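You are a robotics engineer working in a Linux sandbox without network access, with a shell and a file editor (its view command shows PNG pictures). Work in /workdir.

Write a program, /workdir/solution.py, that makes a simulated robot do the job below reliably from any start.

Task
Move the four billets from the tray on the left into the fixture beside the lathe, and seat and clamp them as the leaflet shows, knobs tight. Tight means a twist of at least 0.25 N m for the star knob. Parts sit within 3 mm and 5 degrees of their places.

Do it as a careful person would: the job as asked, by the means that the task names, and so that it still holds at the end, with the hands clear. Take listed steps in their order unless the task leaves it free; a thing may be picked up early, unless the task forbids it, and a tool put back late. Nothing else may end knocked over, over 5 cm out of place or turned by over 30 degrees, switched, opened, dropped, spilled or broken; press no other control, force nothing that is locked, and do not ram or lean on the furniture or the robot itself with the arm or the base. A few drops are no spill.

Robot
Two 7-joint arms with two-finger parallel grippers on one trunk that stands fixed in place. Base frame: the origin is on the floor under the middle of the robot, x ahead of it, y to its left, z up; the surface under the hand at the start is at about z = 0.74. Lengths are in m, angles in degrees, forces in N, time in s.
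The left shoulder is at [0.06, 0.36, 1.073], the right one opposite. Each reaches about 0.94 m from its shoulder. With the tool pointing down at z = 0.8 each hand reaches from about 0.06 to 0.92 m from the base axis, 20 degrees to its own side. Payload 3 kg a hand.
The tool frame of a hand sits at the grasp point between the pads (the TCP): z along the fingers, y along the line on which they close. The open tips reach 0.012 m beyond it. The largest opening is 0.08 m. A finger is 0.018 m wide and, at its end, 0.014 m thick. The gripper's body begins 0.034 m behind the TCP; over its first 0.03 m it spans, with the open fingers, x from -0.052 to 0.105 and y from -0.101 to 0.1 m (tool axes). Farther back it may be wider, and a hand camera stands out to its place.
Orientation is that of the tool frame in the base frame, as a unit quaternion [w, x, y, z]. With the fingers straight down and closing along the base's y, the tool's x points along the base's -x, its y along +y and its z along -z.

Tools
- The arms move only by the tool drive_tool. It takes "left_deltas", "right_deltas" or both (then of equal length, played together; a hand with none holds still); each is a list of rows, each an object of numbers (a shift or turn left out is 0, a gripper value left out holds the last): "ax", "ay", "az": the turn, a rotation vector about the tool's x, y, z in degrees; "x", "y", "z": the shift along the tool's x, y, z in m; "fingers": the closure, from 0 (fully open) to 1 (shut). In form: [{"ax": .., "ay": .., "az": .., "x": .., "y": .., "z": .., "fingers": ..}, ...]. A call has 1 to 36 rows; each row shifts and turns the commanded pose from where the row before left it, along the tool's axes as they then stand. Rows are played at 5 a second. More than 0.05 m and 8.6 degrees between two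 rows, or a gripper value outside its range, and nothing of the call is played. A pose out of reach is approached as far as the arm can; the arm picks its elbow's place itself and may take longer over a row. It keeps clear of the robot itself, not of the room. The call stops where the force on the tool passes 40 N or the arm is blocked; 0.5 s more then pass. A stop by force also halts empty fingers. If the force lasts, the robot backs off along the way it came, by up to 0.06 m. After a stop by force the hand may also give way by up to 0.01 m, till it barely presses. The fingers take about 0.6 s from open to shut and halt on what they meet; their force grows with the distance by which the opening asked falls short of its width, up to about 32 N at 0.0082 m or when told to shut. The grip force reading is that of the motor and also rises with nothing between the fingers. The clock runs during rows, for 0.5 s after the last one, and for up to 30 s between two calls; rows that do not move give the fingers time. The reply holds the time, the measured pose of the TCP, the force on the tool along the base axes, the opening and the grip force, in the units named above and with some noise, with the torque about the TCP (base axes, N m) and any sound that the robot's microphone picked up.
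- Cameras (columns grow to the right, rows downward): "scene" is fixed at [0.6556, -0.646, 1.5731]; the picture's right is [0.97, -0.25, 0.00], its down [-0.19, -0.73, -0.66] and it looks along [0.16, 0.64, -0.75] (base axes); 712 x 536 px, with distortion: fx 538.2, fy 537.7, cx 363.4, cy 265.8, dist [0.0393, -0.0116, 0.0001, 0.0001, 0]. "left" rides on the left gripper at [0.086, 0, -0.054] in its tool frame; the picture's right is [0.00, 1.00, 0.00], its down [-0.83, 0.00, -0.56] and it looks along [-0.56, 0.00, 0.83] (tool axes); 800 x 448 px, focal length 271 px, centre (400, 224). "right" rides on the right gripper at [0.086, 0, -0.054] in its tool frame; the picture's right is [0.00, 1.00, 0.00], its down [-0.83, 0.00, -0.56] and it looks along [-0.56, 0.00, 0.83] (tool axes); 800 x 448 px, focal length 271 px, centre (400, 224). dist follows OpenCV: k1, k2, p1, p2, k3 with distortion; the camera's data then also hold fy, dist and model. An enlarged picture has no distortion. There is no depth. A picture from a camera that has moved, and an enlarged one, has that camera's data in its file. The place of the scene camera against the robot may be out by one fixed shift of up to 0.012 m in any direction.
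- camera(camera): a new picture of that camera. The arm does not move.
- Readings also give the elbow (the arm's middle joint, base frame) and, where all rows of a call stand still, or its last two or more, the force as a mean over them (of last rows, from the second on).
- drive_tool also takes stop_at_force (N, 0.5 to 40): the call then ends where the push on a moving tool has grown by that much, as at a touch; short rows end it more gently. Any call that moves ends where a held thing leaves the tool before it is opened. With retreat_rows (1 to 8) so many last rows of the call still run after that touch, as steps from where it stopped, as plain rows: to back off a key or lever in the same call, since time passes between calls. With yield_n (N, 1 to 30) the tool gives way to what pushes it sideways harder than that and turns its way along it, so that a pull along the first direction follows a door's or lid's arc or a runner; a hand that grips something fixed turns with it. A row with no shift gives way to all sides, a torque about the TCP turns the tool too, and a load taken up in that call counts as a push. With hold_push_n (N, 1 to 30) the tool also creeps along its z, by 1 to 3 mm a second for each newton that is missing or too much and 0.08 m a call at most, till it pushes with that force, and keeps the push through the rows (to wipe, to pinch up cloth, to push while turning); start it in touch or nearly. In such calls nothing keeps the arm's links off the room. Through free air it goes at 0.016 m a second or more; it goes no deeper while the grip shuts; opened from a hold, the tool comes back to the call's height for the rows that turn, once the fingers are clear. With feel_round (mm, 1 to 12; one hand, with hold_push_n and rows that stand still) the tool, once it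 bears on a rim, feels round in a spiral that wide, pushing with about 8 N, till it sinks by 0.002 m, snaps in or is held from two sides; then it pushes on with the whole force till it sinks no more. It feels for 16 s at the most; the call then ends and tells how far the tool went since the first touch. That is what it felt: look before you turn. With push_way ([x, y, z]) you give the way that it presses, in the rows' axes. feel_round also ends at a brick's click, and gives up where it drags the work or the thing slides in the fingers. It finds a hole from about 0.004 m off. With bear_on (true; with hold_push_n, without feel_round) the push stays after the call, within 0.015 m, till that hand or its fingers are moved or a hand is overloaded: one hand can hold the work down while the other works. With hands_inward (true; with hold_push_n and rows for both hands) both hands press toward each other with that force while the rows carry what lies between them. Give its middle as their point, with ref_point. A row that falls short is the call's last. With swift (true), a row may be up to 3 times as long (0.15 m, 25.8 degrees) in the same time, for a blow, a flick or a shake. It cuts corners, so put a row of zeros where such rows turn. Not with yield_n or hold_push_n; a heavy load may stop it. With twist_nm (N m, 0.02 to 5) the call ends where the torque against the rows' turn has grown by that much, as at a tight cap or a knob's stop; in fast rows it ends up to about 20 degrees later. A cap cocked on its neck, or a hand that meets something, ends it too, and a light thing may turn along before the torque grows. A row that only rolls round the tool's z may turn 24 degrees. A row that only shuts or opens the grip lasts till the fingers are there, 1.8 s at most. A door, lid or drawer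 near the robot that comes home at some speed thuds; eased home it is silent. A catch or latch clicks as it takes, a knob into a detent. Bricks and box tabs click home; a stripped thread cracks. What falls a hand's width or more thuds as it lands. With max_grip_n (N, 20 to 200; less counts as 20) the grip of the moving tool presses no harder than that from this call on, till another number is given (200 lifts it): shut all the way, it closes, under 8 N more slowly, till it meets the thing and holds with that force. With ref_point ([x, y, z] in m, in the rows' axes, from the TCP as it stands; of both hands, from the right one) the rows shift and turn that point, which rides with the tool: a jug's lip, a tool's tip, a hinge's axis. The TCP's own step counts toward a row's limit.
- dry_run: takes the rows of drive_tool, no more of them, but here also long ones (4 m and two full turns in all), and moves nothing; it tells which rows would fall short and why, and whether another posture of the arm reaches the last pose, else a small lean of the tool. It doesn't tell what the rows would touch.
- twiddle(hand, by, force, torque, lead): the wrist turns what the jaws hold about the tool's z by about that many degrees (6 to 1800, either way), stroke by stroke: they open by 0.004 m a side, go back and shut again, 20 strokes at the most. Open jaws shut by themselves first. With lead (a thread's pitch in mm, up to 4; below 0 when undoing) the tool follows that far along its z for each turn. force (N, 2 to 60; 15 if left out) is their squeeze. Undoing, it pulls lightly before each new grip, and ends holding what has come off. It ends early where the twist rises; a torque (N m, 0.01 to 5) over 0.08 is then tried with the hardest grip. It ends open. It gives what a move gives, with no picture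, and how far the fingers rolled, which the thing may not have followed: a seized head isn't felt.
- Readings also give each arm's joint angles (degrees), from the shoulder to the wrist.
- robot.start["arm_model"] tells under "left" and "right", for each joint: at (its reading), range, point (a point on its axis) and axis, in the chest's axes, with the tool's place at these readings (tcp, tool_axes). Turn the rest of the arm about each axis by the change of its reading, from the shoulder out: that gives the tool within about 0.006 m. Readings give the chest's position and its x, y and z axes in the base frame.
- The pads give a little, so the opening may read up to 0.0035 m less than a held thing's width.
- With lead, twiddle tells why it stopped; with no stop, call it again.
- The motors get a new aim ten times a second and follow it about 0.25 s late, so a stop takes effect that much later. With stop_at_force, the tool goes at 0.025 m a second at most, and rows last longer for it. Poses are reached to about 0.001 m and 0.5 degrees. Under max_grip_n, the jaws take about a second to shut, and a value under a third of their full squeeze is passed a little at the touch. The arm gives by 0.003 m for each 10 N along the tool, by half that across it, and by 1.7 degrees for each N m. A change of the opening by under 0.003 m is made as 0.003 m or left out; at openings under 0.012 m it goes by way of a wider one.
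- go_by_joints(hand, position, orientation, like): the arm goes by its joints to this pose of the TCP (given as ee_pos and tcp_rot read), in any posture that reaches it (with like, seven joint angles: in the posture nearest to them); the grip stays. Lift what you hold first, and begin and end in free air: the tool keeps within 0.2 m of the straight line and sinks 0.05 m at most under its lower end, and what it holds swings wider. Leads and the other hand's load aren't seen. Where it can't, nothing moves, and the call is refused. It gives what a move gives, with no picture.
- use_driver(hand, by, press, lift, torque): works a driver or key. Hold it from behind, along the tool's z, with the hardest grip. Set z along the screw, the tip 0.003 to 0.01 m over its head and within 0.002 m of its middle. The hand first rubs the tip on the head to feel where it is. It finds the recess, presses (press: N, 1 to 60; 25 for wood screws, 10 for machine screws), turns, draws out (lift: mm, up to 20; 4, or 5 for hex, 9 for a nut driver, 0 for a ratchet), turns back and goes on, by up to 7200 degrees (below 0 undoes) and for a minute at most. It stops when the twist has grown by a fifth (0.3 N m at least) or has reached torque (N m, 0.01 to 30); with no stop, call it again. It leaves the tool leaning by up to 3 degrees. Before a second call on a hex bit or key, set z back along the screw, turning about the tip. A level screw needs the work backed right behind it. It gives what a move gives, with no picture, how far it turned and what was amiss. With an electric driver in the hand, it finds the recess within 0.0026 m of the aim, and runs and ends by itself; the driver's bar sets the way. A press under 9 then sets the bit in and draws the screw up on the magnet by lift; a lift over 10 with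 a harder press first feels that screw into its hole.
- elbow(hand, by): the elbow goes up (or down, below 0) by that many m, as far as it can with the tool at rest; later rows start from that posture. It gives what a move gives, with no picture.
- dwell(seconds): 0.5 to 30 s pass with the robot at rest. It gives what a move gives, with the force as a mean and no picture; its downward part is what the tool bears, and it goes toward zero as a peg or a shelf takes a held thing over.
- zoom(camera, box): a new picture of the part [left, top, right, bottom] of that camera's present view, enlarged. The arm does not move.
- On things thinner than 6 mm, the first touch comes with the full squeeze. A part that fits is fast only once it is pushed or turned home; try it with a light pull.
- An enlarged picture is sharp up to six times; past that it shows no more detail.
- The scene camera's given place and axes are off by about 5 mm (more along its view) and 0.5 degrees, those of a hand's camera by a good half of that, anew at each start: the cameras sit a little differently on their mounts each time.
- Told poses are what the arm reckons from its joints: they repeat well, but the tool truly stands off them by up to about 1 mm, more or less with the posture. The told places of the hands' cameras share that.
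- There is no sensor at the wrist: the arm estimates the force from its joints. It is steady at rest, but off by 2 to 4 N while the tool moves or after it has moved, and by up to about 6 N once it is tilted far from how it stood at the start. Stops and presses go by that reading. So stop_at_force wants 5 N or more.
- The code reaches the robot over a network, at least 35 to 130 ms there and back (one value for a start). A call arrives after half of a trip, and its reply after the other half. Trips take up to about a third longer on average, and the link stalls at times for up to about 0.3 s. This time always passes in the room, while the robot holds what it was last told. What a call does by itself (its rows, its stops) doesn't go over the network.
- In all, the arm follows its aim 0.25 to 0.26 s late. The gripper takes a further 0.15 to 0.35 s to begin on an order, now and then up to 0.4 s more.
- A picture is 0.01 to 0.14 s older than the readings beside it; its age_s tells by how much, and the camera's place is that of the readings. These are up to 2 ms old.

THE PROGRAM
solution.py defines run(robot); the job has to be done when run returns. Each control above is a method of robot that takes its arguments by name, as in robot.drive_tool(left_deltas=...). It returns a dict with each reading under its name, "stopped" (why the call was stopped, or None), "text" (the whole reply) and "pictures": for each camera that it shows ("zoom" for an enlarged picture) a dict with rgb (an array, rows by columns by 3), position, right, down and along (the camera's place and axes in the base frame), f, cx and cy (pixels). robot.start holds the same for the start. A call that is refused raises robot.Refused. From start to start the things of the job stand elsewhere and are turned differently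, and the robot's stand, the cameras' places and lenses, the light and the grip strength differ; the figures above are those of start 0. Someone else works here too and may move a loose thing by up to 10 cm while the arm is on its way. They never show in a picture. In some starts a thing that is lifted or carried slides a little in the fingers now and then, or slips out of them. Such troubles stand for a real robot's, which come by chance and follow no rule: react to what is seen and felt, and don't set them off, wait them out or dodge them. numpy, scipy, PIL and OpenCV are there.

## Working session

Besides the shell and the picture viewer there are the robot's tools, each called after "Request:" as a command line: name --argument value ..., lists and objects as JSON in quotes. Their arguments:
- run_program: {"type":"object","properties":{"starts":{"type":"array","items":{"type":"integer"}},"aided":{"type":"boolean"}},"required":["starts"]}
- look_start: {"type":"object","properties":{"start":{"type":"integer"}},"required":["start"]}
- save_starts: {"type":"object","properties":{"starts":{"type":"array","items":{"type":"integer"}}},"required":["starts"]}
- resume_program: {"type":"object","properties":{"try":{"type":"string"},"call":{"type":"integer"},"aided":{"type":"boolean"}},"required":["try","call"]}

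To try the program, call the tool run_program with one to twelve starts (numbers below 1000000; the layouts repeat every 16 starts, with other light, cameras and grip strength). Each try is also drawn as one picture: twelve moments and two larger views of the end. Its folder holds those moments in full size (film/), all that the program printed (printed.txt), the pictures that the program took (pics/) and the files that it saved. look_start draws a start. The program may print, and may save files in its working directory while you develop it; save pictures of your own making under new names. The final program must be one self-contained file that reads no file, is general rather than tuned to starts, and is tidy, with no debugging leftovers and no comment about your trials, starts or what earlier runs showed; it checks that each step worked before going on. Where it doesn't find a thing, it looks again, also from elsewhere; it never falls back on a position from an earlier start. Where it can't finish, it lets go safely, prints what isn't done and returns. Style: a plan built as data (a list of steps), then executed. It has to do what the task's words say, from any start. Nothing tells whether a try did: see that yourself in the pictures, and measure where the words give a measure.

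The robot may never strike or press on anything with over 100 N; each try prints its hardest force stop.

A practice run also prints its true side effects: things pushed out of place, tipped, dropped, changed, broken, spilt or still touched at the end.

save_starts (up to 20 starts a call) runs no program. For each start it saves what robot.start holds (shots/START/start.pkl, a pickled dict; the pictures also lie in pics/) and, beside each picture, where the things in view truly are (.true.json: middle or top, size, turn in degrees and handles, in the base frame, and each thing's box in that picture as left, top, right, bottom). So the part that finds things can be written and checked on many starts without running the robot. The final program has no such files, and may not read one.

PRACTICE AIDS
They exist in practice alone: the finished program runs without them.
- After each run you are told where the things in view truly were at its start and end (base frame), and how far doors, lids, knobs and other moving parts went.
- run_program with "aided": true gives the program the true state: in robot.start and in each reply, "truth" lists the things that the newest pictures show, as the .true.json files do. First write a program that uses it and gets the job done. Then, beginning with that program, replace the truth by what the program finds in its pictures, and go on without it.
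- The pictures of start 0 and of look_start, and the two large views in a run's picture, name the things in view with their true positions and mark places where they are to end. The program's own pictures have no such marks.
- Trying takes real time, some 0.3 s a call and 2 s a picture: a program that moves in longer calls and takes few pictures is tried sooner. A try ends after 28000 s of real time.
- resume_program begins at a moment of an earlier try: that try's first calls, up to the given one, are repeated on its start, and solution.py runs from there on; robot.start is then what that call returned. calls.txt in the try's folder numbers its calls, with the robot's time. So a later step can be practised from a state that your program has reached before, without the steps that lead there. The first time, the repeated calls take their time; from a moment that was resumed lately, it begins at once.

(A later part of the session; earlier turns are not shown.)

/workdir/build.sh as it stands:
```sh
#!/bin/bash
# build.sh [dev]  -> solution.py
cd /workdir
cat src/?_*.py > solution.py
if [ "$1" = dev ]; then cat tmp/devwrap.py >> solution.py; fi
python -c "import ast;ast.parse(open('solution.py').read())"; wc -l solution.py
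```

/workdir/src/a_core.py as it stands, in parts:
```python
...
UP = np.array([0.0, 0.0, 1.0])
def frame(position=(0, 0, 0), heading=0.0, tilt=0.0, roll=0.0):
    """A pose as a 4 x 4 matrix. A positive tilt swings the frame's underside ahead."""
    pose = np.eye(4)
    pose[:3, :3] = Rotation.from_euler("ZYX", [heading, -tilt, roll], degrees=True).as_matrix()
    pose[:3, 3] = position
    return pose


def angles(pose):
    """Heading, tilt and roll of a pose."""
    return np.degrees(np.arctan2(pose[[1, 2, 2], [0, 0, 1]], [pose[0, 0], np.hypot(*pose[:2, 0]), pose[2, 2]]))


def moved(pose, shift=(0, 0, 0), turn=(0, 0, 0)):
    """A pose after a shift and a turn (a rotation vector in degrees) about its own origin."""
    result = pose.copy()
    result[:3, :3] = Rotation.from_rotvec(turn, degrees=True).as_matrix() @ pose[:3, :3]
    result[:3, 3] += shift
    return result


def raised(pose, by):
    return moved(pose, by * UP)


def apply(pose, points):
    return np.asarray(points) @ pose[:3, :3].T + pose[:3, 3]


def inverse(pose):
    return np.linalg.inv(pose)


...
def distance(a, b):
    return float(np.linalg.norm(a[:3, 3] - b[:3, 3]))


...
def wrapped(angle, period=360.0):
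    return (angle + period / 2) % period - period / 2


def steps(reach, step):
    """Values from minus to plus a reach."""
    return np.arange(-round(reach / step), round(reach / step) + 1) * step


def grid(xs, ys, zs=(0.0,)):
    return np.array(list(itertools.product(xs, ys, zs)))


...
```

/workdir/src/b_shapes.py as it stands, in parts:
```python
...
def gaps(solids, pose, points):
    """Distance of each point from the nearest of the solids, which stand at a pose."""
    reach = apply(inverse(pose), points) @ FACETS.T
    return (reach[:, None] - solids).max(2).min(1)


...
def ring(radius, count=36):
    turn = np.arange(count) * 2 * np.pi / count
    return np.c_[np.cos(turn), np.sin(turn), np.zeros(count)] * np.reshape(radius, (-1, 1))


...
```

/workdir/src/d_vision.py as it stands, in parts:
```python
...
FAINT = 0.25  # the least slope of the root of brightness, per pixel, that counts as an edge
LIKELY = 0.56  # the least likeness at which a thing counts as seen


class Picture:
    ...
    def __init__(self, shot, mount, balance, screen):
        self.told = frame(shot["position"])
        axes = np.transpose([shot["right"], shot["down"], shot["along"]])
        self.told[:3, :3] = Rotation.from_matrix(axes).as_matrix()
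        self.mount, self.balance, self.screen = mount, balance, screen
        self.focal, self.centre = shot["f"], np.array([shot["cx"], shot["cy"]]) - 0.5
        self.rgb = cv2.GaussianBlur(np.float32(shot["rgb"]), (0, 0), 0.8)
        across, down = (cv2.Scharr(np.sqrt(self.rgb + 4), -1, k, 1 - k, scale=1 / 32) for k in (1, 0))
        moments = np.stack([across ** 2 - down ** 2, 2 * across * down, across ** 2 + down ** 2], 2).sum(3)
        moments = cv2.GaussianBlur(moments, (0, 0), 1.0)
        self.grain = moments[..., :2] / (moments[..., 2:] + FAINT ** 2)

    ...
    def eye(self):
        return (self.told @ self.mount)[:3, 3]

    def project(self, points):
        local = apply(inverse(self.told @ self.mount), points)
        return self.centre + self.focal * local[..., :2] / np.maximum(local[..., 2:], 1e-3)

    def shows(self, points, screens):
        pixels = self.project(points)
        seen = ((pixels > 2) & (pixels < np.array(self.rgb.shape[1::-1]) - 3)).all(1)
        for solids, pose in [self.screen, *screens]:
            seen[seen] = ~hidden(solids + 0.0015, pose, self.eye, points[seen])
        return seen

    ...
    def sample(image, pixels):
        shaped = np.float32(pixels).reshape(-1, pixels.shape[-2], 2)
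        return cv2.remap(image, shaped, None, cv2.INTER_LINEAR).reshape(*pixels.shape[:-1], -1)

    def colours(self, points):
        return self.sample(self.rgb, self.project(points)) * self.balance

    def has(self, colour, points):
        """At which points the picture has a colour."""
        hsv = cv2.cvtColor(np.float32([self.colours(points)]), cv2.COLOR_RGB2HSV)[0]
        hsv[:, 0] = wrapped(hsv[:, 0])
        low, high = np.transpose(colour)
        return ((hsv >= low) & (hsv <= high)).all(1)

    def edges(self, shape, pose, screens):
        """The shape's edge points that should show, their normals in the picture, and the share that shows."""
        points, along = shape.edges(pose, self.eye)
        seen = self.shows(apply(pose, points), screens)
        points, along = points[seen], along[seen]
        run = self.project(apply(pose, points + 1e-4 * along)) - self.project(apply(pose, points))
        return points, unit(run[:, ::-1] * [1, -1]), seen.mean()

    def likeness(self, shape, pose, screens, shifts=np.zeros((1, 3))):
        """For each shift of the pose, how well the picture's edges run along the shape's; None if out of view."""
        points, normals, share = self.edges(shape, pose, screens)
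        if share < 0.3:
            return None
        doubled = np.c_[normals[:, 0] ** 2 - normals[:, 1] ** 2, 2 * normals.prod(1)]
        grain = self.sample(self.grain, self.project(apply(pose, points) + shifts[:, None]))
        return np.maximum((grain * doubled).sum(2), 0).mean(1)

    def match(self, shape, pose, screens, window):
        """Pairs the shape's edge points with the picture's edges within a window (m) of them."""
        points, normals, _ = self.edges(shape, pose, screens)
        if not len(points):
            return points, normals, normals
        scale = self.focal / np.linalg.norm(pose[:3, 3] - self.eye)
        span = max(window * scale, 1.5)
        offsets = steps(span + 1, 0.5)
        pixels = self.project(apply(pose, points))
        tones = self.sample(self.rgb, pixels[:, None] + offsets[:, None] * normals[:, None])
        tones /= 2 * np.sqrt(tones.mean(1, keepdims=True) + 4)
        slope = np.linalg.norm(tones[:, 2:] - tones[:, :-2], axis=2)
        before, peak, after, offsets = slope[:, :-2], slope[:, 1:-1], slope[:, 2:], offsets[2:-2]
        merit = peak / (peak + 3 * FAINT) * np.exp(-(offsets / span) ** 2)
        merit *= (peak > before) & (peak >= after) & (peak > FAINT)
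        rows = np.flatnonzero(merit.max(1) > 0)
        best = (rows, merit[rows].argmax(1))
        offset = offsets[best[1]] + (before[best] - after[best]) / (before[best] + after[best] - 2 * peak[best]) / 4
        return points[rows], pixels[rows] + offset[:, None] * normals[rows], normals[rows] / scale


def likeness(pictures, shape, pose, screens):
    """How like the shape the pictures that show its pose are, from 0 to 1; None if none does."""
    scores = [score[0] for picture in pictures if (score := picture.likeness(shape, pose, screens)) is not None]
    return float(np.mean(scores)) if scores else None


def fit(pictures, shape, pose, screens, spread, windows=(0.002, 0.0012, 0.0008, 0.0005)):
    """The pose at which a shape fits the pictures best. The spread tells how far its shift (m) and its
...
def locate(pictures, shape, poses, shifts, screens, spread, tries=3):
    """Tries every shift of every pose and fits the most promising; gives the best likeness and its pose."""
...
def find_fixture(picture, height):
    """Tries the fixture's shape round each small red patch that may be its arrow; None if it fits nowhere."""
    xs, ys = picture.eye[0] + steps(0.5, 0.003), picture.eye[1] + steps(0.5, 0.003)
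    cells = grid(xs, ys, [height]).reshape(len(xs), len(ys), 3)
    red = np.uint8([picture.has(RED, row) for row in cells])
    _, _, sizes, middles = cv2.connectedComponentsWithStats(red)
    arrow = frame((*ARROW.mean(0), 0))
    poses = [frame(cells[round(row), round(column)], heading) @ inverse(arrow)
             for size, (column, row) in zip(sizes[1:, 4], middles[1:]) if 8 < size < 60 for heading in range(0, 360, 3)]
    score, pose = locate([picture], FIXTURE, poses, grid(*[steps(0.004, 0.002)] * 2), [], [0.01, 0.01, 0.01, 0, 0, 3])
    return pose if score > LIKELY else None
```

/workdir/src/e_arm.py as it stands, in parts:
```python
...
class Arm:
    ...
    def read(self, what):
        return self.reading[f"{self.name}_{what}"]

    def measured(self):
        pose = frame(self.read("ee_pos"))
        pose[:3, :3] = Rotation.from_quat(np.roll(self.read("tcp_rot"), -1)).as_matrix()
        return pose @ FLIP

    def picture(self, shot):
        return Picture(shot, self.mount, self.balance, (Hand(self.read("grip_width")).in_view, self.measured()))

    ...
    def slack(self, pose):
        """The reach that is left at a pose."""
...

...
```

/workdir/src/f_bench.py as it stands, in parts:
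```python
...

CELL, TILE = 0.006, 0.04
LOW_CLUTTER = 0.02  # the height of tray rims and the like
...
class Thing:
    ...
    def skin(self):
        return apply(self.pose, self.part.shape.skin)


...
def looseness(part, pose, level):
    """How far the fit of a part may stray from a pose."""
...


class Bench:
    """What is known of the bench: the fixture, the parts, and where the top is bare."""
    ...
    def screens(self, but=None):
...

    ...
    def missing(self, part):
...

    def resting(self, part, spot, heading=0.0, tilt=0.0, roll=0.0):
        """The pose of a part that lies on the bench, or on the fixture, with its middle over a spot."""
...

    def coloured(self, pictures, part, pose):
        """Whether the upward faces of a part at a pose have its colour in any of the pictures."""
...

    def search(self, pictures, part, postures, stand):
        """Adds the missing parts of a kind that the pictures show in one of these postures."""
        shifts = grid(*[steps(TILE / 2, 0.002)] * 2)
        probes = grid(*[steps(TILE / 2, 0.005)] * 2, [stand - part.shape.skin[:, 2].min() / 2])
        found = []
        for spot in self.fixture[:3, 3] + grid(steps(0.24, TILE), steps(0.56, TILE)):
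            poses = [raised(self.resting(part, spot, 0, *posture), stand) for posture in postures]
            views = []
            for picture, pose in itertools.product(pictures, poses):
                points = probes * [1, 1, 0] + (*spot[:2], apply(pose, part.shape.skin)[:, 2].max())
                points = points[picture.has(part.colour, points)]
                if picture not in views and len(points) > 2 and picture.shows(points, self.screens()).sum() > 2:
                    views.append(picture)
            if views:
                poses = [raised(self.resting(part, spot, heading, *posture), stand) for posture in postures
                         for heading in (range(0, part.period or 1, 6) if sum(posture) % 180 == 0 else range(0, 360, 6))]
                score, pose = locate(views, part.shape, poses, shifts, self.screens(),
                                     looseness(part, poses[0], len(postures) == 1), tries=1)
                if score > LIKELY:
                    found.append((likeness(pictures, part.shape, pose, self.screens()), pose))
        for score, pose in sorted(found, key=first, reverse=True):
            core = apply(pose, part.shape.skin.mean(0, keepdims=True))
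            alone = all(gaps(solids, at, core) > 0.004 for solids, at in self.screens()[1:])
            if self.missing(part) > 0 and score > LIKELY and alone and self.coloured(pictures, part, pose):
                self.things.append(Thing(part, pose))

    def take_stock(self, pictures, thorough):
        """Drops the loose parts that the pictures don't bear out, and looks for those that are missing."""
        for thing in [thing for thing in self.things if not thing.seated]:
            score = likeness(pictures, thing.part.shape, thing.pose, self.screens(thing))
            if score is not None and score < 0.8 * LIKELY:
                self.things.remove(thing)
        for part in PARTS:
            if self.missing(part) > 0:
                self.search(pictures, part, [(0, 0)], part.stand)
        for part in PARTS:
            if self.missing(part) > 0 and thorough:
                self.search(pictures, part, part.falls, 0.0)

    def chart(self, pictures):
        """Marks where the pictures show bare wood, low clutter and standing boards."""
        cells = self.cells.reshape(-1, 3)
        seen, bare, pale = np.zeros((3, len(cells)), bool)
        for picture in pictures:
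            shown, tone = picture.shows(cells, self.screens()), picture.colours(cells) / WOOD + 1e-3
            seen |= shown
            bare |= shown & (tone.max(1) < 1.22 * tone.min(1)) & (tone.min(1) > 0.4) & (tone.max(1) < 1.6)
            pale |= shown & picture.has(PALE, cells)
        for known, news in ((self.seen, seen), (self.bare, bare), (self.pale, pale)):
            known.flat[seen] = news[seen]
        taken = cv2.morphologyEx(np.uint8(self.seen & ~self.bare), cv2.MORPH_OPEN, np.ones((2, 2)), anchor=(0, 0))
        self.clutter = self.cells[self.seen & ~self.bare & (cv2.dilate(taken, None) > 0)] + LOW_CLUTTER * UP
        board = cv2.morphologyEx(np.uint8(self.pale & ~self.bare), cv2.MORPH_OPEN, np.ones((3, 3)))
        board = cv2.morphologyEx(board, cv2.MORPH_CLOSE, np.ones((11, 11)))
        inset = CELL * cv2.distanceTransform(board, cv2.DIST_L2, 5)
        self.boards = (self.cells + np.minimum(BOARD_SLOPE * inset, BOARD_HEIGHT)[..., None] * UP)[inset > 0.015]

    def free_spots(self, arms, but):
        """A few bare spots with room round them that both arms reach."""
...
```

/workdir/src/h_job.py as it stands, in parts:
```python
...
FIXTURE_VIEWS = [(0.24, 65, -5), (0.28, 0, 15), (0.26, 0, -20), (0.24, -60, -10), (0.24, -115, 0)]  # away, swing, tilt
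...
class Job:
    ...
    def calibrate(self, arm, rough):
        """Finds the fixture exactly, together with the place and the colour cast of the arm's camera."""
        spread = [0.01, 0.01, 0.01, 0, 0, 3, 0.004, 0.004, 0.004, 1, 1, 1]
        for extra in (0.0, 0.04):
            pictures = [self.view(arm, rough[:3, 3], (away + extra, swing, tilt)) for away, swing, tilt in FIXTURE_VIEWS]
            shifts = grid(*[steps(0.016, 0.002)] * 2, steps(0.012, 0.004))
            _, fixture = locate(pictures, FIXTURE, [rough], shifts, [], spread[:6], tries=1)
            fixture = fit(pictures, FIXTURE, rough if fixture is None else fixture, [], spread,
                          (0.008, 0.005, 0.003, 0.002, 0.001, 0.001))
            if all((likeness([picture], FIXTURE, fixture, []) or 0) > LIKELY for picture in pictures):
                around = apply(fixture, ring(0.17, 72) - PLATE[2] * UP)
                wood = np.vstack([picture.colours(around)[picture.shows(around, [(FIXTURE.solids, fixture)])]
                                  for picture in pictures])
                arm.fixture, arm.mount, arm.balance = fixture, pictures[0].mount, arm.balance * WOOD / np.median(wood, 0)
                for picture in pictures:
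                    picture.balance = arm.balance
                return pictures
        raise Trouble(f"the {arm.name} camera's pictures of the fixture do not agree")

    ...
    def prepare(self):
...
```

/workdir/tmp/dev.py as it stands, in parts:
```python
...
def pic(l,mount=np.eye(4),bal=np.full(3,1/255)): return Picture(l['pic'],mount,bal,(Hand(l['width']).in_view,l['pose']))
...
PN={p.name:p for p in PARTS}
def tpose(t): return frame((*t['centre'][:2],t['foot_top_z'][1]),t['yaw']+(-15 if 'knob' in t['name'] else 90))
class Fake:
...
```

```bash
cd /workdir && cat > tmp/t8.py <<'EOF'
exec(open('/workdir/tmp/dev.py').read())
starts=[int(a) for a in sys.argv[1:]] or [32,33,35,38,41,44]
for s in starts:
    st,LOG=pickle.load(open(f'/workdir/runs/019_start{s}/log.pkl','rb'))
    job=Job(Fake(st))
    q={h:[l for l in LOG if l['hand']==h] for h in('left','right')}
    def view(arm,target,v):
        l=q[arm.name].pop(0)
        return pic(l,arm.mount,arm.balance)
    job.view=view
    job.look_round=lambda spots:None
    for a in job.arms: a.set_fingers=lambda o:None
    t=time.time()
    job.prepare()
    print(s,'prepare',round(time.time()-t,1),'missing',[(p.name,job.bench.missing(p)) for p in PARTS if job.bench.missing(p)], job.arms[0].balance*255, job.arms[1].balance*255)
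    T={}
    for l in LOG:
        for tt in l['truth']:
            if tt['name'] in PN: T[(tt['name'],tuple(np.round(tt['centre'],3)))]=tt
    errs=[]
    for th in job.bench.things:
        c=min([tpose(tt) for tt in T.values() if tt['name']==th.part.name],key=lambda p:distance(p,th.pose))
        errs.append(round(distance(c,th.pose)*1000,1))
    print('  errs',errs)
    b=job.bench
    im=np.zeros((*b.seen.shape,3),np.uint8); im[b.seen]=(90,90,90); im[b.bare]=(160,140,100); im[b.pale&~b.bare]=(255,255,255)
    def ij(p): return np.round((p[:,:2]-b.cells[0,0,:2])/CELL).astype(int)
    im2=im.copy()
    i=ij(b.clutter); im2[i[:,0],i[:,1]]=(255,0,0)
    if len(b.boards): i=ij(b.boards); im2[i[:,0],i[:,1]]=np.c_[0*b.boards[:,2],0*b.boards[:,2],100+np.clip((b.boards[:,2]-.74)/.27,0,1)*155]
    for th in b.things: i=ij(th.skin); im2[i[:,0],i[:,1]]=(0,255,0)
    sp=b.free_spots(job.arms,None); print('  spots',np.array(sp)[:,:2].round(3).tolist())
    i=ij(np.array(sp)); im2[i[:,0],i[:,1]]=(255,255,0)
    out=np.hstack([im[::-1,::-1],im2[::-1,::-1]])
    cv2.imwrite(f'/workdir/tmp/chart{s}.png',cv2.resize(out,None,fx=3,fy=3,interpolation=cv2.INTER_NEAREST)[:,:,::-1])
    pickle.dump((b.cells,b.seen,b.bare,b.pale,b.clutter,b.boards),open(f'/workdir/tmp/chart{s}.pkl','wb'))
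cv2.imwrite('/workdir/tmp/a.png',np.vstack([cv2.imread(f'/workdir/tmp/chart{s}.png') for s in starts]))
EOF
python tmp/t8.py
```

```text
32 prepare 86.5 missing [] [1.09 1.12 1.21] [1.17 1.16 1.17]
  errs [2.8, 2.1, 3.8, 2.1, 1.9, 1.9, 7.7, 0.9, 2.3, 0.7, 3.1, 3.4]
  spots [[0.612, -0.099], [0.612, -0.015], [0.594, 0.123], [0.612, 0.201]]
33 prepare 86.7 missing [] [1.09 1.15 1.18] [1.01 1.04 1.05]
  errs [0.8, 1.6, 2.9, 2.7, 1.7, 2.5, 2.2, 7.8, 3.8, 2.4, 1.9, 2.8]
  spots [[0.612, -0.097], [0.612, -0.013], [0.63, 0.065], [0.612, -0.181]]
35 prepare 93.8 missing [] [0.97 0.96 0.96] [0.93 0.88 0.87]
  errs [0.8, 0.6, 0.6, 1.2, 1.2, 1.5, 2.2, 2.3, 2.2, 0.9, 0.8, 0.6]
  spots [[0.612, -0.098], [0.588, 0.1], [0.648, -0.026], [0.666, 0.082]]
38 prepare 100.9 missing [] [1.06 1.13 1.24] [1.06 1.15 1.26]
  errs [1.8, 1.9, 1.2, 1.1, 1.0, 0.8, 2.7, 3.9, 0.7, 0.5, 1.9, 2.2]
  spots [[0.612, -0.099], [0.612, -0.015], [0.63, 0.063], [0.594, -0.177]]Traceback (most recent call last):
  File "/workdir/tmp/t8.py", line 14, in <module>
    job.prepare()
    ~~~~~~~~~~~^^
  File "<string>", line 930, in prepare
  File "<string>", line 907, in calibrate
  File "/workdir/tmp/t8.py", line 8, in view
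    l=q[arm.name].pop(0)
IndexError: pop from empty list
```

```bash
cd /workdir && cat > tmp/t9.py <<'EOF'
exec(open('/workdir/tmp/dev.py').read())
M=pickle.load(open('/workdir/tmp/mounts.pkl','rb'))
for s in [32,33,35,38,41,44]:
    st,LOG=pickle.load(open(f'/workdir/runs/019_start{s}/log.pkl','rb'))
    job=Job(Fake(st))
    t=time.time()
    rough=job.find_fixture()
    print(s,'find',round(time.time()-t,1),rough[:3,3]*1000,angles(rough))
    for arm in job.arms:
        t=time.time()
        pictures=[pic(l) for l in LOG if l['hand']==arm.name and l['tag']=='cal']
        spread = [0.01, 0.01, 0.01, 0, 0, 3, 0.004, 0.004, 0.004, 1, 1, 1]
        shifts = grid(*[steps(0.016, 0.002)] * 2, steps(0.012, 0.004))
        sc, fixture = locate(pictures, FIXTURE, [rough], shifts, [], spread[:6], tries=1)
        f0=fixture
        fixture = fit(pictures, FIXTURE, rough if fixture is None else fixture, [], spread,(0.008, 0.005, 0.003, 0.002, 0.001, 0.001))
        print('  ',arm.name,round(time.time()-t,1),round(sc,2),f0[:3,3]*1000,fixture[:3,3]*1000,angles(fixture)[0].round(2),pictures[0].mount[:3,3]*1000,np.array([likeness([p],FIXTURE,fixture,[]) or 0 for p in pictures]),M[(s,arm.name)][1][:3,3]*1000)
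EOF
python tmp/t9.py
```

```text
32 find 1.2 [780.84 -50.99 766.18] [0.53 0.   0.  ]
   right 1.2 0.76 [779.96 -50.55 768.18] [779.48 -50.63 768.04] -0.01 [ 0.31 -0.31 -1.28] [0.78 0.76 0.8  0.82 0.8 ] [779.48 -50.63 768.01]
   left 1.1 0.49 [777.89 -52.85 772.54] [780.43 -50.88 769.97] 0.08 [2.06 2.2  3.83] [0.74 0.77 0.74 0.75 0.82] [780.43 -50.89 769.96]
33 find 2.1 [781.28 -51.86 767.69] [-0.07  0.    0.  ]
   right 1.2 0.46 [779.16 -46.8  768.9 ] [779.64 -49.45 770.51] 0.11 [ 0.84 -0.58 -3.07] [0.76 0.75 0.76 0.79 0.81] [779.64 -49.45 770.51]
   left 1.1 0.71 [779.23 -48.85 765.44] [779.91 -49.25 768.47] -0.06 [ 1.61  1.35 -2.85] [0.73 0.74 0.71 0.74 0.81] [779.91 -49.25 768.48]
35 find 2.6 [775.61 -49.99 769.25] [-0.08  0.    0.  ]
   right 1.3 0.38 [783.54 -52.51 768.69] [780.21 -50.01 769.53] -0.29 [0.4  5.34 2.05] [0.77 0.75 0.76 0.81 0.82] [780.21 -50.01 769.53]
   left 1.2 0.7 [778.06 -49.68 770.99] [779.56 -49.81 769.59] -0.1 [ 1.21 -0.65  0.23] [0.76 0.78 0.76 0.81 0.86] [779.56 -49.81 769.57]
38 find 2.3 [782.62 -51.57 769.28] [0.19 0.   0.  ]
   right 1.2 0.7 [780.79 -48.74 770.84] [779.75 -49.58 768.94] -0.29 [ 0.88  0.27 -0.51] [0.77 0.77 0.79 0.84 0.82] [779.75 -49.58 768.94]
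   left 1.2 0.66 [778.71 -49.85 771.88] [779.9  -50.6  770.49] -0.06 [2.03 0.75 0.95] [0.76 0.76 0.73 0.76 0.84] [779.89 -50.61 770.51]
41 find 3.3 [777.7  -54.53 765.89] [-0.38  0.    0.  ]
   right 1.1 0.5 [782.25 -54.34 767.26] [779.65 -51.61 768.43] -0.16 [1.99 1.85 0.64] [0.72 0.75 0.74 0.78 0.79] [779.64 -51.6  768.38]
   left 1.1 0.28 [785.75 -45.04 775.74] [785.73 -47.29 781.03] -0.19 [ 3.57  3.35 -4.1 ] [0.14 0.23 0.16 0.24 0.84] [780.76 -51.14 770.8 ]
44 find 1.5 [777.63 -53.26 770.5 ] [-0.09  0.    0.  ]
   right 1.1 0.63 [781.29 -51.23 769.34] [779.17 -51.17 768.92] -0.22 [1.5  2.07 2.08] [0.78 0.76 0.8  0.82 0.82] [779.16 -51.16 768.92]
   left 1.1 0.54 [781.66 -52.38 770.28] [779.79 -50.66 769.92] -0.0 [-1.99  0.21  1.31] [0.76 0.77 0.74 0.79 0.82] [779.79 -50.66 769.92]
```

```bash
cd /workdir && python -c "
import cv2,numpy as np
cv2.imwrite('/workdir/tmp/a.png',np.vstack([cv2.imread(f'/workdir/tmp/chart{s}.png') for s in [32,33,35,38]]))"
```

```text
(no output)
```

View /workdir/tmp/a.png

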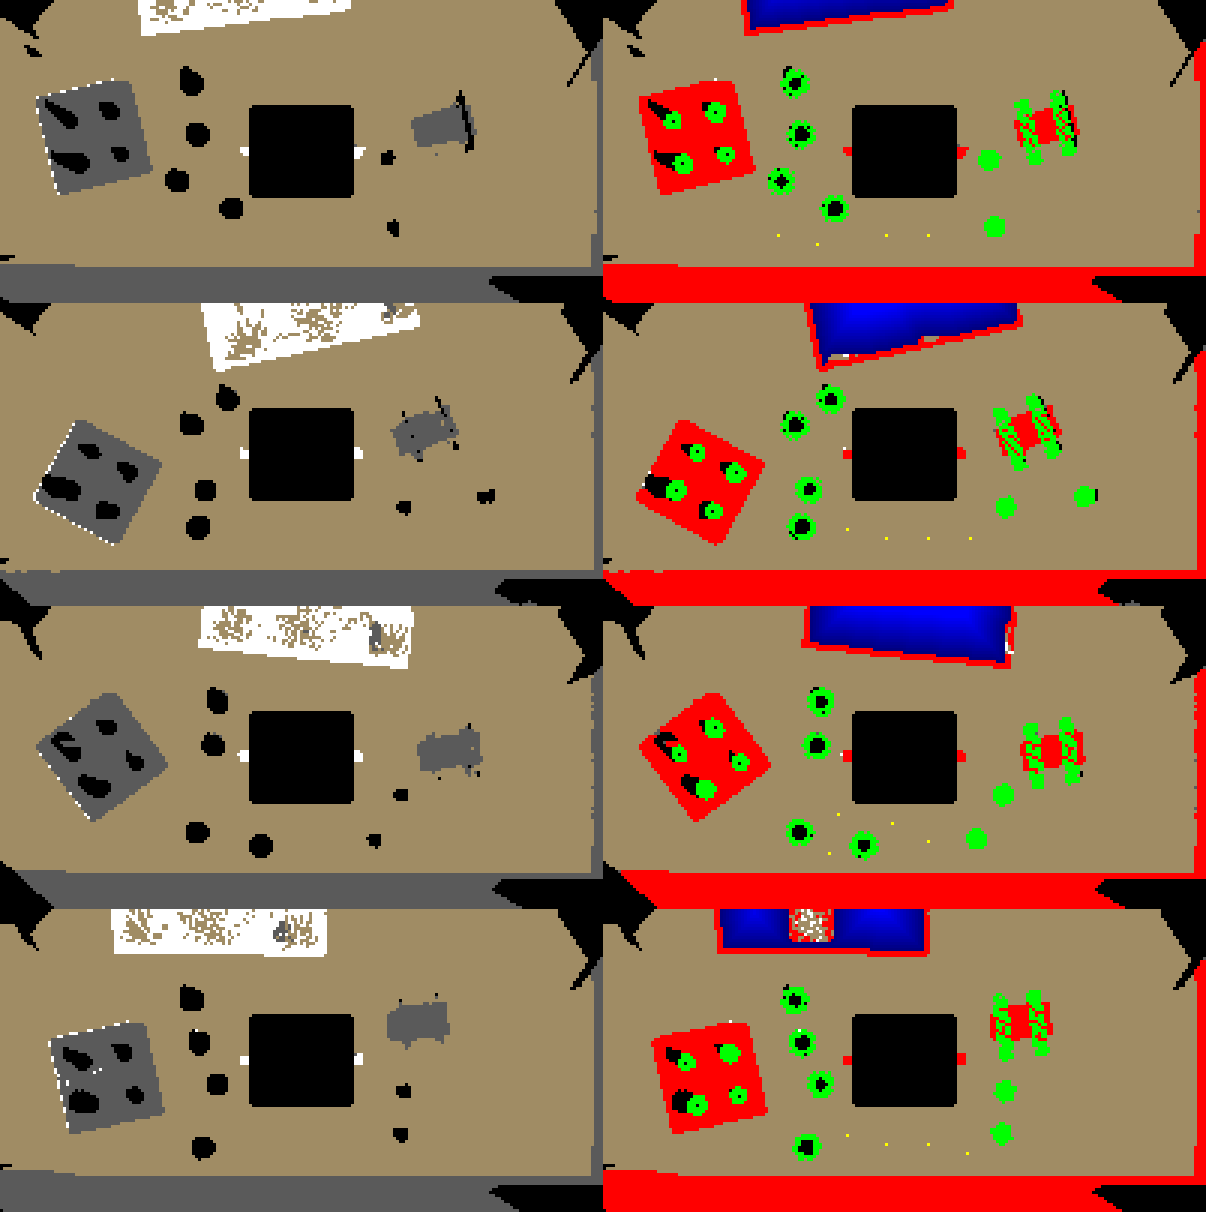

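```bash
cd /workdir && python -m cProfile -s cumtime tmp/t8.py 32 2>&1 | head -45
```

```text
32 prepare 98.0 missing [] [1.09 1.12 1.21] [1.17 1.16 1.17]
  errs [2.8, 2.1, 3.8, 2.1, 1.9, 1.9, 7.7, 0.9, 2.3, 0.7, 3.1, 3.4]
  spots [[0.612, -0.099], [0.612, -0.015], [0.594, 0.123], [0.612, 0.201]]
         30468843 function calls (30447662 primitive calls) in 98.616 seconds

   Ordered by: cumulative time

   ncalls  tottime  percall  cumtime  percall filename:lineno(function)
    515/1    0.022    0.000   98.621   98.621 {built-in method builtins.exec}
        1    0.003    0.003   98.621   98.621 t8.py:1(<module>)
        1    0.000    0.000   98.017   98.017 <string>:925(prepare)
        1    0.000    0.000   93.018   93.018 <string>:696(take_stock)
        6    0.131    0.022   93.017   15.503 <string>:670(search)
      521    0.102    0.000   92.194    0.177 <string>:420(locate)
    13003    9.420    0.001   80.601    0.006 <string>:361(likeness)
    15067    0.424    0.000   38.779    0.003 <string>:353(edges)
   236610    9.835    0.000   25.442    0.000 <string>:102(hidden)
   156664   13.200    0.000   23.415    0.000 <string>:327(project)
    17716    1.525    0.000   22.269    0.001 <string>:331(shows)
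  1230960   21.970    0.000   21.970    0.000 {method 'reduce' of 'numpy.ufunc' objects}
    15067    1.118    0.000   17.059    0.001 <string>:178(edges)
   216380    0.137    0.000   12.167    0.000 {method 'sum' of 'numpy.ndarray' objects}
   216380    0.073    0.000   12.030    0.000 _methods.py:49(_sum)
      215    0.016    0.000   11.359    0.053 <string>:397(fit)
   578339   10.362    0.000   10.437    0.000 <string>:44(apply)
    58225    2.787    0.000    8.740    0.000 <string>:152(edges)
      864    0.014    0.000    6.046    0.007 _util.py:684(inner)
      864    0.050    0.000    6.029    0.007 least_squares.py:266(least_squares)
   416809    0.383    0.000    5.922    0.000 <string>:48(inverse)
   416809    2.512    0.000    5.484    0.000 _linalg.py:557(inv)
     2064    0.297    0.000    5.237    0.003 <string>:370(match)
    24234    0.466    0.000    4.919    0.000 <string>:338(sample)
      864    0.007    0.000    4.856    0.006 trf.py:113(trf)
      864    0.118    0.000    4.842    0.006 trf.py:415(trf_no_bounds)
   273128    0.168    0.000    4.673    0.000 {method 'max' of 'numpy.ndarray' objects}
   273128    0.091    0.000    4.505    0.000 _methods.py:41(_amax)
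   252961    0.142    0.000    4.458    0.000 {method 'min' of 'numpy.ndarray' objects}
    24234    4.402    0.000    4.402    0.000 {remap}
   252961    0.080    0.000    4.316    0.000 _methods.py:45(_amin)
     4885    0.090    0.000    3.905    0.001 _numdiff.py:278(approx_derivative)
    34802    0.042    0.000    3.639    0.000 _differentiable_functions.py:413(__call__)
    34802    0.024    0.000    3.562    0.000 least_squares.py:262(__call__)
    34802    0.357    0.000    3.538    0.000 <string>:408(misses)
     4885    0.122    0.000    3.485    0.001 _numdiff.py:663(_dense_difference)
     4885    0.010    0.000    3.300    0.001 _differentiable_functions.py:739(jac)
```

```bash
cd /workdir && python - <<'EOF'
import re
def sub(f,a,b):
    s=open(f).read(); assert s.count(a)==1,(f,a,s.count(a)); open(f,'w').write(s.replace(a,b))
def between(f,a,b,new):
    s=open(f).read(); i=s.index(a); j=s.index(b,i); open(f,'w').write(s[:i]+new+s[j:])
between('src/d_vision.py','    def project(self','    def shows','''    def project(self, points, shifts=None):
        """The pixels of points; with shifts, a row of them for each shift."""
        camera = self.told @ self.mount
        local = (points - camera[:3, 3]) @ camera[:3, :3]
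        if shifts is not None:
            local = np.float32(local) + np.float32(shifts @ camera[:3, :3])[:, None]
        return self.centre + self.focal * local[..., :2] / np.maximum(local[..., 2:], 1e-3)

''')
sub('src/d_vision.py','self.focal, self.centre = shot["f"], np.array([shot["cx"], shot["cy"]]) - 0.5','self.focal, self.centre = float(shot["f"]), np.float32([shot["cx"], shot["cy"]]) - 0.5')
between('src/d_vision.py','    def likeness(self','    def match','''    def likeness(self, shape, pose, screens, shifts=np.zeros((1, 3))):
        """For each shift of the pose, how well the picture's edges run along the shape's; None if out of view."""
        points, normals, share = self.edges(shape, pose, screens)
        if share < 0.3:
            return None
        some = slice(None, None, 1 if len(shifts) == 1 else len(points) // 70 + 1)
        (across, down), grain = np.float32(normals[some].T), self.sample(self.grain, self.project(apply(pose, points[some]), shifts))
        return np.maximum(grain[..., 0] * (across ** 2 - down ** 2) + grain[..., 1] * (2 * across * down), 0).mean(1)

''')
between('src/f_bench.py','    def search(self','    def take_stock','''    def guesses(self, picture, part, postures, stand):
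        """Poses at which a picture has something of a part's colour and edges, each with its likeness."""
        shifts, probes = grid(*[steps(TILE / 2, 0.002)] * 2), ring(part.width / 2 - 0.003, 8)
        spots = apply(self.fixture, grid(steps(0.24, TILE), steps(0.54, TILE)))
        for spot, posture in itertools.product(spots[np.linalg.norm(spots - picture.eye, axis=1) < SIGHT_RANGE], postures):
            crown = (*spot[:2], stand + apply(self.resting(part, spot, 0, *posture), part.shape.skin)[:, 2].max())
            likely = shifts[picture.has(part.colour, crown + shifts[:, None] + probes).mean(1) > 0.3]
            likely = likely[picture.shows(crown + likely, self.screens()[1:])]
            period = part.period if posture in ((0, 0), (180, 0), (0, 180)) else 360
            for heading in range(0, period or 1, 6) if len(likely) else ():
                pose = raised(self.resting(part, spot, heading, *posture), stand)
                scores = picture.likeness(part.shape, pose, [], likely)
                for best in () if scores is None else np.flatnonzero(scores > max(0.9 * scores.max(), 0.7 * LIKELY))[:9]:
                    yield scores[best], moved(pose, likely[best])

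    def search(self, pictures, part, postures, stand):
        """Adds the missing parts of a kind that the pictures show in one of these postures."""
        guesses = [guess for picture in pictures for guess in self.guesses(picture, part, postures, stand)]
        tried = []
        for _, pose in sorted(guesses, key=first, reverse=True):
            if not self.missing(part) or len(tried) > 20:
                return
            if self.vacant(part, pose) and not any(np.allclose(pose, other, atol=0.006) for other in tried):
                tried.append(pose)
                pose = fit(pictures, part.shape, pose, self.screens(), looseness(part, pose, len(postures) == 1))
                score = likeness(pictures, part.shape, pose, self.screens()) or 0
                if score > LIKELY and self.vacant(part, pose) and self.coloured(pictures, part, pose):
                    self.things.append(Thing(part, pose))

    def vacant(self, part, pose):
        core = apply(pose, part.shape.skin.mean(0, keepdims=True))
        return all(gaps(solids, at, core) > 0.004 for solids, at in self.screens()[1:])

''')
sub('src/f_bench.py','CELL, TILE = 0.006, 0.04','CELL, TILE, SIGHT_RANGE = 0.006, 0.06, 0.55')
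sub('src/d_vision.py','''        hsv = cv2.cvtColor(np.float32([self.colours(points)]), cv2.COLOR_RGB2HSV)[0]
        hsv[:, 0] = wrapped(hsv[:, 0])
        low, high = np.transpose(colour)
        return ((hsv >= low) & (hsv <= high)).all(1)''','''        hsv = cv2.cvtColor(np.float32(self.colours(points)).reshape(1, -1, 3), cv2.COLOR_RGB2HSV).reshape(points.shape)
        hsv[..., 0] = wrapped(hsv[..., 0])
        low, high = np.transpose(colour)
        return ((hsv >= low) & (hsv <= high)).all(-1)''')
sub('src/d_vision.py','''    red = np.uint8([picture.has(RED, row) for row in cells])
''','''    red = np.uint8(picture.has(RED, cells))
''')
sub('src/f_bench.py','np.uint8(self.pale & ~self.bare), cv2.MORPH_OPEN','np.uint8(self.pale), cv2.MORPH_OPEN')
between('src/h_job.py','        spread = [0.01, 0.01, 0.01, 0, 0, 3, 0.004','            if all((likeness([picture]','''        for extra in (0.0, 0.04):
            pictures = [self.view(arm, rough[:3, 3], (away + extra, swing, tilt)) for away, swing, tilt in FIXTURE_VIEWS]
            fixture = reconcile(pictures, rough)
''')
s=open('src/d_vision.py').read()
s=s.replace('[0.01, 0.01, 0.01, 0, 0, 3])\n    return pose if score > LIKELY else None\n','''FIXTURE_SPREAD)
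    return pose if score > LIKELY else None


def reconcile(pictures, rough):
    """The fixture's pose on which one camera's pictures agree, once its mount is corrected in them."""
    shifts = grid(*[steps(0.018, 0.002)] * 2, steps(0.012, 0.004))
    apart = [(picture, *locate([picture], FIXTURE, [rough], shifts, [], FIXTURE_SPREAD)) for picture in pictures]
    rows = [np.c_[np.eye(3), -picture.told[:3, :3], pose[:3, 3] - rough[:3, 3]] for picture, score, pose in apart if score > LIKELY]
    system = np.vstack(rows + [0.1 * np.eye(6, 7)])
    errors = np.linalg.lstsq(system[:, :6], system[:, 6], rcond=None)[0]
    pictures[0].mount = frame(errors[3:])
    return fit(pictures, FIXTURE, moved(rough, errors[:3]), [], FIXTURE_SPREAD + MOUNT_SPREAD,
               (0.004, 0.003, 0.002, 0.001, 0.001))
''')
s=s.replace('LIKELY = 0.56  # the least likeness at which a thing counts as seen\n','''LIKELY = 0.56  # the least likeness at which a thing counts as seen
FIXTURE_SPREAD, MOUNT_SPREAD = [0.01, 0.01, 0.01, 0, 0, 3], [0.004, 0.004, 0.004, 1, 1, 1]
''')
open('src/d_vision.py','w').write(s)
EOF
cat > tmp/ed.py <<'EOF'
def sub(f,a,b):
    f='/workdir/src/'+f; s=open(f).read(); assert s.count(a)==1,(f,a,s.count(a)); open(f,'w').write(s.replace(a,b))
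def between(f,a,b,new):
    f='/workdir/src/'+f; s=open(f).read(); i=s.index(a); j=s.index(b,i) if b else len(s); open(f,'w').write(s[:i]+new+s[j:])
EOF
python tmp/t8.py
```

```text
32 prepare 22.0 missing [] [1.09 1.12 1.21] [1.17 1.16 1.17]
  errs [2.4, 2.0, 1.9, 1.9, 1.9, 1.9, 0.9, 0.8, 0.7, 2.2, 3.2, 3.2]
  spots [[0.612, -0.099], [0.612, -0.015], [0.594, 0.123], [0.612, 0.201]]
33 prepare 22.4 missing [] [1.09 1.15 1.18] [1.01 1.04 1.05]
  errs [0.8, 2.2, 2.9, 2.6, 3.5, 2.1, 2.5, 2.1, 3.7, 2.4, 2.8, 1.9]
  spots [[0.612, -0.097], [0.612, -0.013], [0.63, 0.065], [0.612, -0.181]]
35 prepare 26.1 missing [] [0.97 0.96 0.96] [0.93 0.88 0.87]
  errs [0.9, 0.7, 0.6, 1.3, 1.2, 1.0, 2.5, 2.3, 0.8, 3.8, 0.7, 0.6]
  spots [[0.612, -0.098], [0.588, 0.1], [0.648, -0.026], [0.666, 0.082]]
38 prepare 24.5 missing [] [1.06 1.13 1.24] [1.06 1.15 1.26]
  errs [2.2, 1.9, 1.2, 1.1, 1.0, 0.8, 2.7, 1.8, 0.6, 0.6, 1.9, 1.9]
  spots [[0.612, -0.099], [0.612, -0.015], [0.63, 0.063], [0.594, -0.177]]
41 prepare 20.4 missing [] [0.98 0.94 0.92] [0.95 0.94 0.92]
  errs [2.4, 2.4, 1.5, 1.6, 2.2, 1.8, 1.0, 1.4, 2.3, 1.6, 2.2, 2.0]
  spots [[0.613, -0.051], [0.613, 0.033], [0.613, 0.213], [0.589, -0.189]]
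44 prepare 22.7 missing [] [1.01 1.01 1.04] [1.02 1.08 1.16]
  errs [1.4, 2.1, 0.3, 1.2, 1.2, 1.2, 3.7, 0.9, 0.8, 2.5, 2.1, 2.1]
  spots [[0.612, -0.087], [0.612, -0.003], [0.63, 0.075], [0.612, -0.261]]
```

```bash
cd /workdir && cat > tmp/t10.py <<'EOF'
# kinematic dry test of the whole plan with truth poses, charts from the start pictures
exec(open('/workdir/tmp/dev.py').read())
import json,os
def truth_of(s):
    T={}
    for f in glob.glob(f'/workdir/shots/{s}/pics/*.true.json'):
        d=json.load(open(f))
        for t in (d if isinstance(d,list) else d.get('things',d.get('truth'))):
            if t['name'] in PN: T[(t['name'],tuple(np.round(t['centre'],3)))]=t
    return list(T.values())
def setup(s):
    st=pickle.load(open(f'/workdir/shots/{s}/start.pkl','rb'))
    job=Job(Fake(st)); fx=frame((.78,-.05,.77))
    job.bench=b=Bench(fx)
    b.things=[Thing(PN[t['name']],tpose(t)) for t in truth_of(s)]
    if os.path.exists(f'/workdir/tmp/chart{s+32}.pkl'):
        _,b.seen,b.bare,b.pale,b.clutter,b.boards=pickle.load(open(f'/workdir/tmp/chart{s+32}.pkl','rb'))
    else:
        ps=[a.picture(st['pictures'][a.name]) for a in job.arms]
        for p in ps:
            around = apply(fx, ring(0.17, 72) - PLATE[2] * UP)
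            p.balance=p.balance*WOOD/np.median(p.colours(around)[p.shows(around,[(FIXTURE.solids,fx)])],0)
        b.chart(ps)
    for a in job.arms:
        a.fixture=fx; a.reading=dict(st); a.pose=a.rest
        a.measured=(lambda a=a:a.pose)
        def follow(poses,a=a,**o):
            job.rows+=len(poses)
            if poses: a.pose=poses[-1]
            m=min([a.slack(p) for p in poses],default=1)
            if m<0: print('   !! slack',m)
        a.follow=follow
        def sf(o,a=a):
            a.reading[a.name+'_grip_width']=o or job.cur.width; a.reading[a.name+'_grasp_force']=0 if o else 25
            return o or job.cur.width
        a.set_fingers=sf
        a.twiddle=lambda d,t:True
    job.rows=0
    job.check_on=lambda *a,**k:None; job.check_hold=lambda a:None
    return job
if __name__=='__main__':
  for s in [int(a) for a in sys.argv[1:]] or range(16):
    job=setup(s); t=time.time(); out=[]
    take=job.take
    def tk(m):
        pick=m.thing.pose@inverse(m.held); put=m.target@inverse(m.held)
        out.append(f"{m.arm.name[0]}{'' if m.final else '*'}{m.merit:.2f}/{angles(pick)[1]:.0f}")
        return take(m)
    job.take=tk
    print(s,len(job.bench.things),end=' ')
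    for step in PLAN:
        job.cur=step.part
        try:
            for k in range(3):
                if getattr(job,step.action)(step): break
            else: out.append('LOOP')
        except Trouble as e: out.append(f'<{step}: {e}>'); break
    print(' '.join(out),'rows',job.rows,round(time.time()-t),'s',flush=True)
EOF
python tmp/t10.py 0 1 3 2>&1 | tail -30
```

```text
0 12 r0.08/18 l0.40/2 l*1.00/0 r0.27/10 l0.07/-44 l0.50/24 l0.83/12 l*1.00/0 r0.76/16 l0.76/18 r0.08/14 r0.06/0 r0.41/2 r0.99/0 rows 1348 38 s
1 12 r0.07/18 l0.28/8 r0.20/16 l0.03/-42 l0.50/24 l0.98/0 l*1.00/0 r0.76/16 l0.76/18 r0.12/14 r0.08/0 r0.42/2 r0.99/0 rows 1298 26 s
3 12 r0.08/18 l0.42/2 r0.28/10 l0.10/-44 l0.50/24 l0.98/0 l*1.00/0 r0.76/16 l0.76/18 r0.08/14 r0.06/0 r0.42/2 r0.99/0 rows 1278 26 s
```

```bash
cd /workdir && df -h . | tail -1; du -sh runs; ls runs/019_start32 runs/019_start32/pics; head -5 runs/019_start32/calls.txt; cat runs/019_start32/pics/$(ls runs/019_start32/pics | grep json | tail -1) | head -30; python - <<'EOF'
import pickle
st,LOG=pickle.load(open('/workdir/runs/019_start32/log.pkl','rb'))
print(LOG[0]['truth'][:3]); print(LOG[0]['pic'].keys()); print(st.keys())
EOF
```

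```text
/dev/vda        252G  1.9G   80G   3% /
421M	runs
runs/019_start32:
calls.txt
film
film.png
log.pkl
pics
printed.txt
solution.py

runs/019_start32/pics:
000_left.json
000_left.png
000_right.json
000_right.png
000_scene.json
000_scene.png
003_right.json
003_right.png
006_right.json
006_right.png
008_right.json
008_right.png
010_right.json
010_right.png
013_right.json
013_right.png
015_right.json
015_right.png
018_right.json
018_right.png
022_left.json
022_left.png
024_left.json
024_left.png
026_left.json
026_left.png
029_left.json
029_left.png
032_left.json
032_left.png
034_left.json
034_left.png
037_left.json
037_left.png
1 1.8 s drive_tool
2 4.3 s drive_tool
3 4.4 s camera
4 7.2 s drive_tool
5 7.3 s camera
{"position": [0.7401, 0.2399, 1.0443], "right": [0.9137, 0.4063, 0.0], "down": [0.383, -0.8613, 0.334], "along": [0.1357, -0.3052, -0.9426], "f": 270.8, "cx": 400.0, "cy": 224.0, "age_s": 0.101}[{'name': 'black seat bush', 'centre': [0.667, 0.09, 0.754], 'size': [0.052, 0.052, 0.028], 'yaw': -76.0, 'tilt': 0, 'foot_top_z': [0.74, 0.768]}, {'name': 'long aluminium billet', 'centre': [0.754, 0.39, 0.781], 'size': [0.036, 0.036, 0.075], 'yaw': -77.0, 'tilt': 0, 'foot_top_z': [0.744, 0.819]}, {'name': 'black seat bush', 'centre': [0.815, 0.157, 0.754], 'size': [0.052, 0.052, 0.028], 'yaw': -118.0, 'tilt': 0, 'foot_top_z': [0.74, 0.768]}]
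dict_keys(['position', 'right', 'down', 'along', 'f', 'cx', 'cy', 'age_s', 'rgb'])
dict_keys(['stopped', 'text', 'time', 'left_ee_pos', 'left_tcp_rot', 'left_contact_force', 'left_moment', 'left_grip_width', 'left_grasp_force', 'left_joint angles', 'left_elbow', 'right_ee_pos', 'right_tcp_rot', 'right_contact_force', 'right_moment', 'right_grip_width', 'right_grasp_force', 'right_joint angles', 'right_elbow', 'chest position', 'chest axes', 'truth', 'pictures', 'arm_model'])
```

```bash
cd /workdir && cat > tmp/devwrap.py <<'EOF'


# ======================================================== DEV ONLY
import pickle as _pk, time as _tm, traceback as _tb
np.set_printoptions(suppress=True, linewidth=200, precision=1)
_T = open('trace.txt', 'w'); _S = open('looks.pkl', 'wb'); _G = dict(job=None, truth=[], t=0, calls=0, n=0, t0=_tm.time())
def _log(*a): print(f"[{_G['calls']} {_G['t']:.0f}s]", *a, file=_T, flush=True)
def _p(pose): return f"{pose[:3,3]*1000} {angles(pose)}"
class _R:
    def __init__(s, r): s.r = r; s.start = r.start; s.Refused = r.Refused
    def __getattr__(s, k):
        def f(**kw):
            _G['calls'] += 1
            out = getattr(s.r, k)(**kw)
            _G['t'] = out.get('time', _G['t']); _G['truth'] = out.get('truth', _G['truth'])
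            if out.get('stopped'): _log('   stop', k, out['stopped'][:150])
            if 'sound' in out or 'heard' in out.get('text', '') or 'thud' in out.get('text', ''): _log('   SOUND', out.get('sound') or out['text'][-200:])
            return out
        return f
def _truth(part, pose):
    c = apply(pose, (part.shape.skin.min(0) + part.shape.skin.max(0)) / 2)
    ts = [t for t in _G['truth'] if t['name'] == part.name]
    if not ts: return ''
    t = min(ts, key=lambda t: np.linalg.norm(t['centre'] - c))
    return f"err {(c - t['centre'])*1000} ttilt {t['tilt']}"
def _wrap(cls, name, after=None, before=None):
    old = getattr(cls, name)
    def new(self, *a, **k):
        if before: before(self, *a, **k)
        r = old(self, *a, **k)
        if after: after(r, self, *a, **k)
        return r
    setattr(cls, name, new)
def _keep(r, arm, shot):
    b = _G['job'].bench; _G['n'] += 1
    meta = {k: v for k, v in shot.items() if k != 'rgb'}
    _pk.dump(dict(n=_G['n'], call=_G['calls'], hand=arm.name, meta=meta, png=cv2.imencode('.png', shot['rgb'])[1], mount=arm.mount, balance=arm.balance,
                  pose=arm.measured(), width=arm.read('grip_width'), fixture=arm.fixture, truth=_G['truth'],
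                  load=arm.load and (arm.load[0].part.name, arm.load[1]),
                  things=b and [(t.part.name, t.pose, t.seated) for t in b.things]), _S); _S.flush()
_wrap(Arm, 'picture', _keep)
_wrap(Job, '__init__', lambda r, j, robot: _G.update(job=j))
_wrap(Job, 'calibrate', lambda r, j, arm, rough: _log('cal', arm.name, _p(arm.fixture), 'mount', arm.mount[:3, 3] * 1000, [round(likeness([p], FIXTURE, arm.fixture, []), 2) for p in r]))
def _stock(r, b, pictures, thorough):
    _log('stock', thorough, 'missing', [(p.name, b.missing(p)) for p in PARTS if b.missing(p)])
    for t in b.things:
        if not t.seated: _log('     ', t.part.name, _p(t.pose))
_wrap(Bench, 'take_stock', _stock)
def _chart(r, b, pictures): _pk.dump((b.cells, b.seen, b.bare, b.pale, b.clutter, b.boards), open('chart.pkl', 'wb'))
_wrap(Bench, 'chart', _chart)
def _move(j, m):
    pick, put = m.thing.pose @ inverse(m.held), m.target @ inverse(m.held)
    _log('MOVE', m.arm.name, m.thing.part.name, 'final' if m.final else 'relay', round(m.merit, 2), 'pick', _p(pick), f'sl {m.arm.slack(pick)*1000:.0f}', 'put', _p(put), f'sl {m.arm.slack(put)*1000:.0f}')
_wrap(Job, 'take', lambda r, j, m: _log('  took', r, m.arm.read('grip_width'), m.arm.read('grasp_force')), _move)
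_locate = locate
def locate(*a, **k):
    r = _locate(*a, **k); _G['score'] = r[0]; return r
_wrap(Job, 'check_on', lambda r, j, arm, t, level: _log('  on', f"{_G['score']:.2f}", _p(t.pose), _truth(t.part, t.pose)))
_wrap(Job, 'check_hold', lambda r, j, arm: _log('  hold', f"{_G['score']:.2f}", _p(inverse(_G['held']) @ arm.load[1]), _truth(arm.load[0].part, arm.measured() @ arm.load[1])),
      lambda j, arm: _G.update(held=arm.load[1]))
_wrap(Arm, 'feel', lambda r, arm, goal, force: _log('  feel', force, 'left', (arm.measured()[:3, 3] - goal[:3, 3]) * 1000, 'F', np.array(arm.read('contact_force'))))
_wrap(Arm, 'twiddle', lambda r, arm, d, tw: _log('  twiddle', d, tw, r, _p(arm.pose), arm.reading['text'][:0]))
_wrap(Job, 'is_at', lambda r, j, arm, t, seat: _log('  is_at', r, _p(inverse(seat) @ t.pose)))
_print = print
def print(*a, **k):
    if k: return _print(*a, **k)
    _log('##', *a, f"(score {_G.get('score', 0):.2f})")
    if not str(a[0]).startswith('done'): _print(*a)
_run = run
def run(robot):
    try: _run(_R(robot))
    except Exception: _log(_tb.format_exc()); _print(_tb.format_exc()[-900:])
    _print(f"calls {_G['calls']} pics {_G['n']} sim {_G['t']:.0f}s real {_tm.time() - _G['t0']:.0f}s")
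EOF
./build.sh dev
```

```text
1216 solution.py
```

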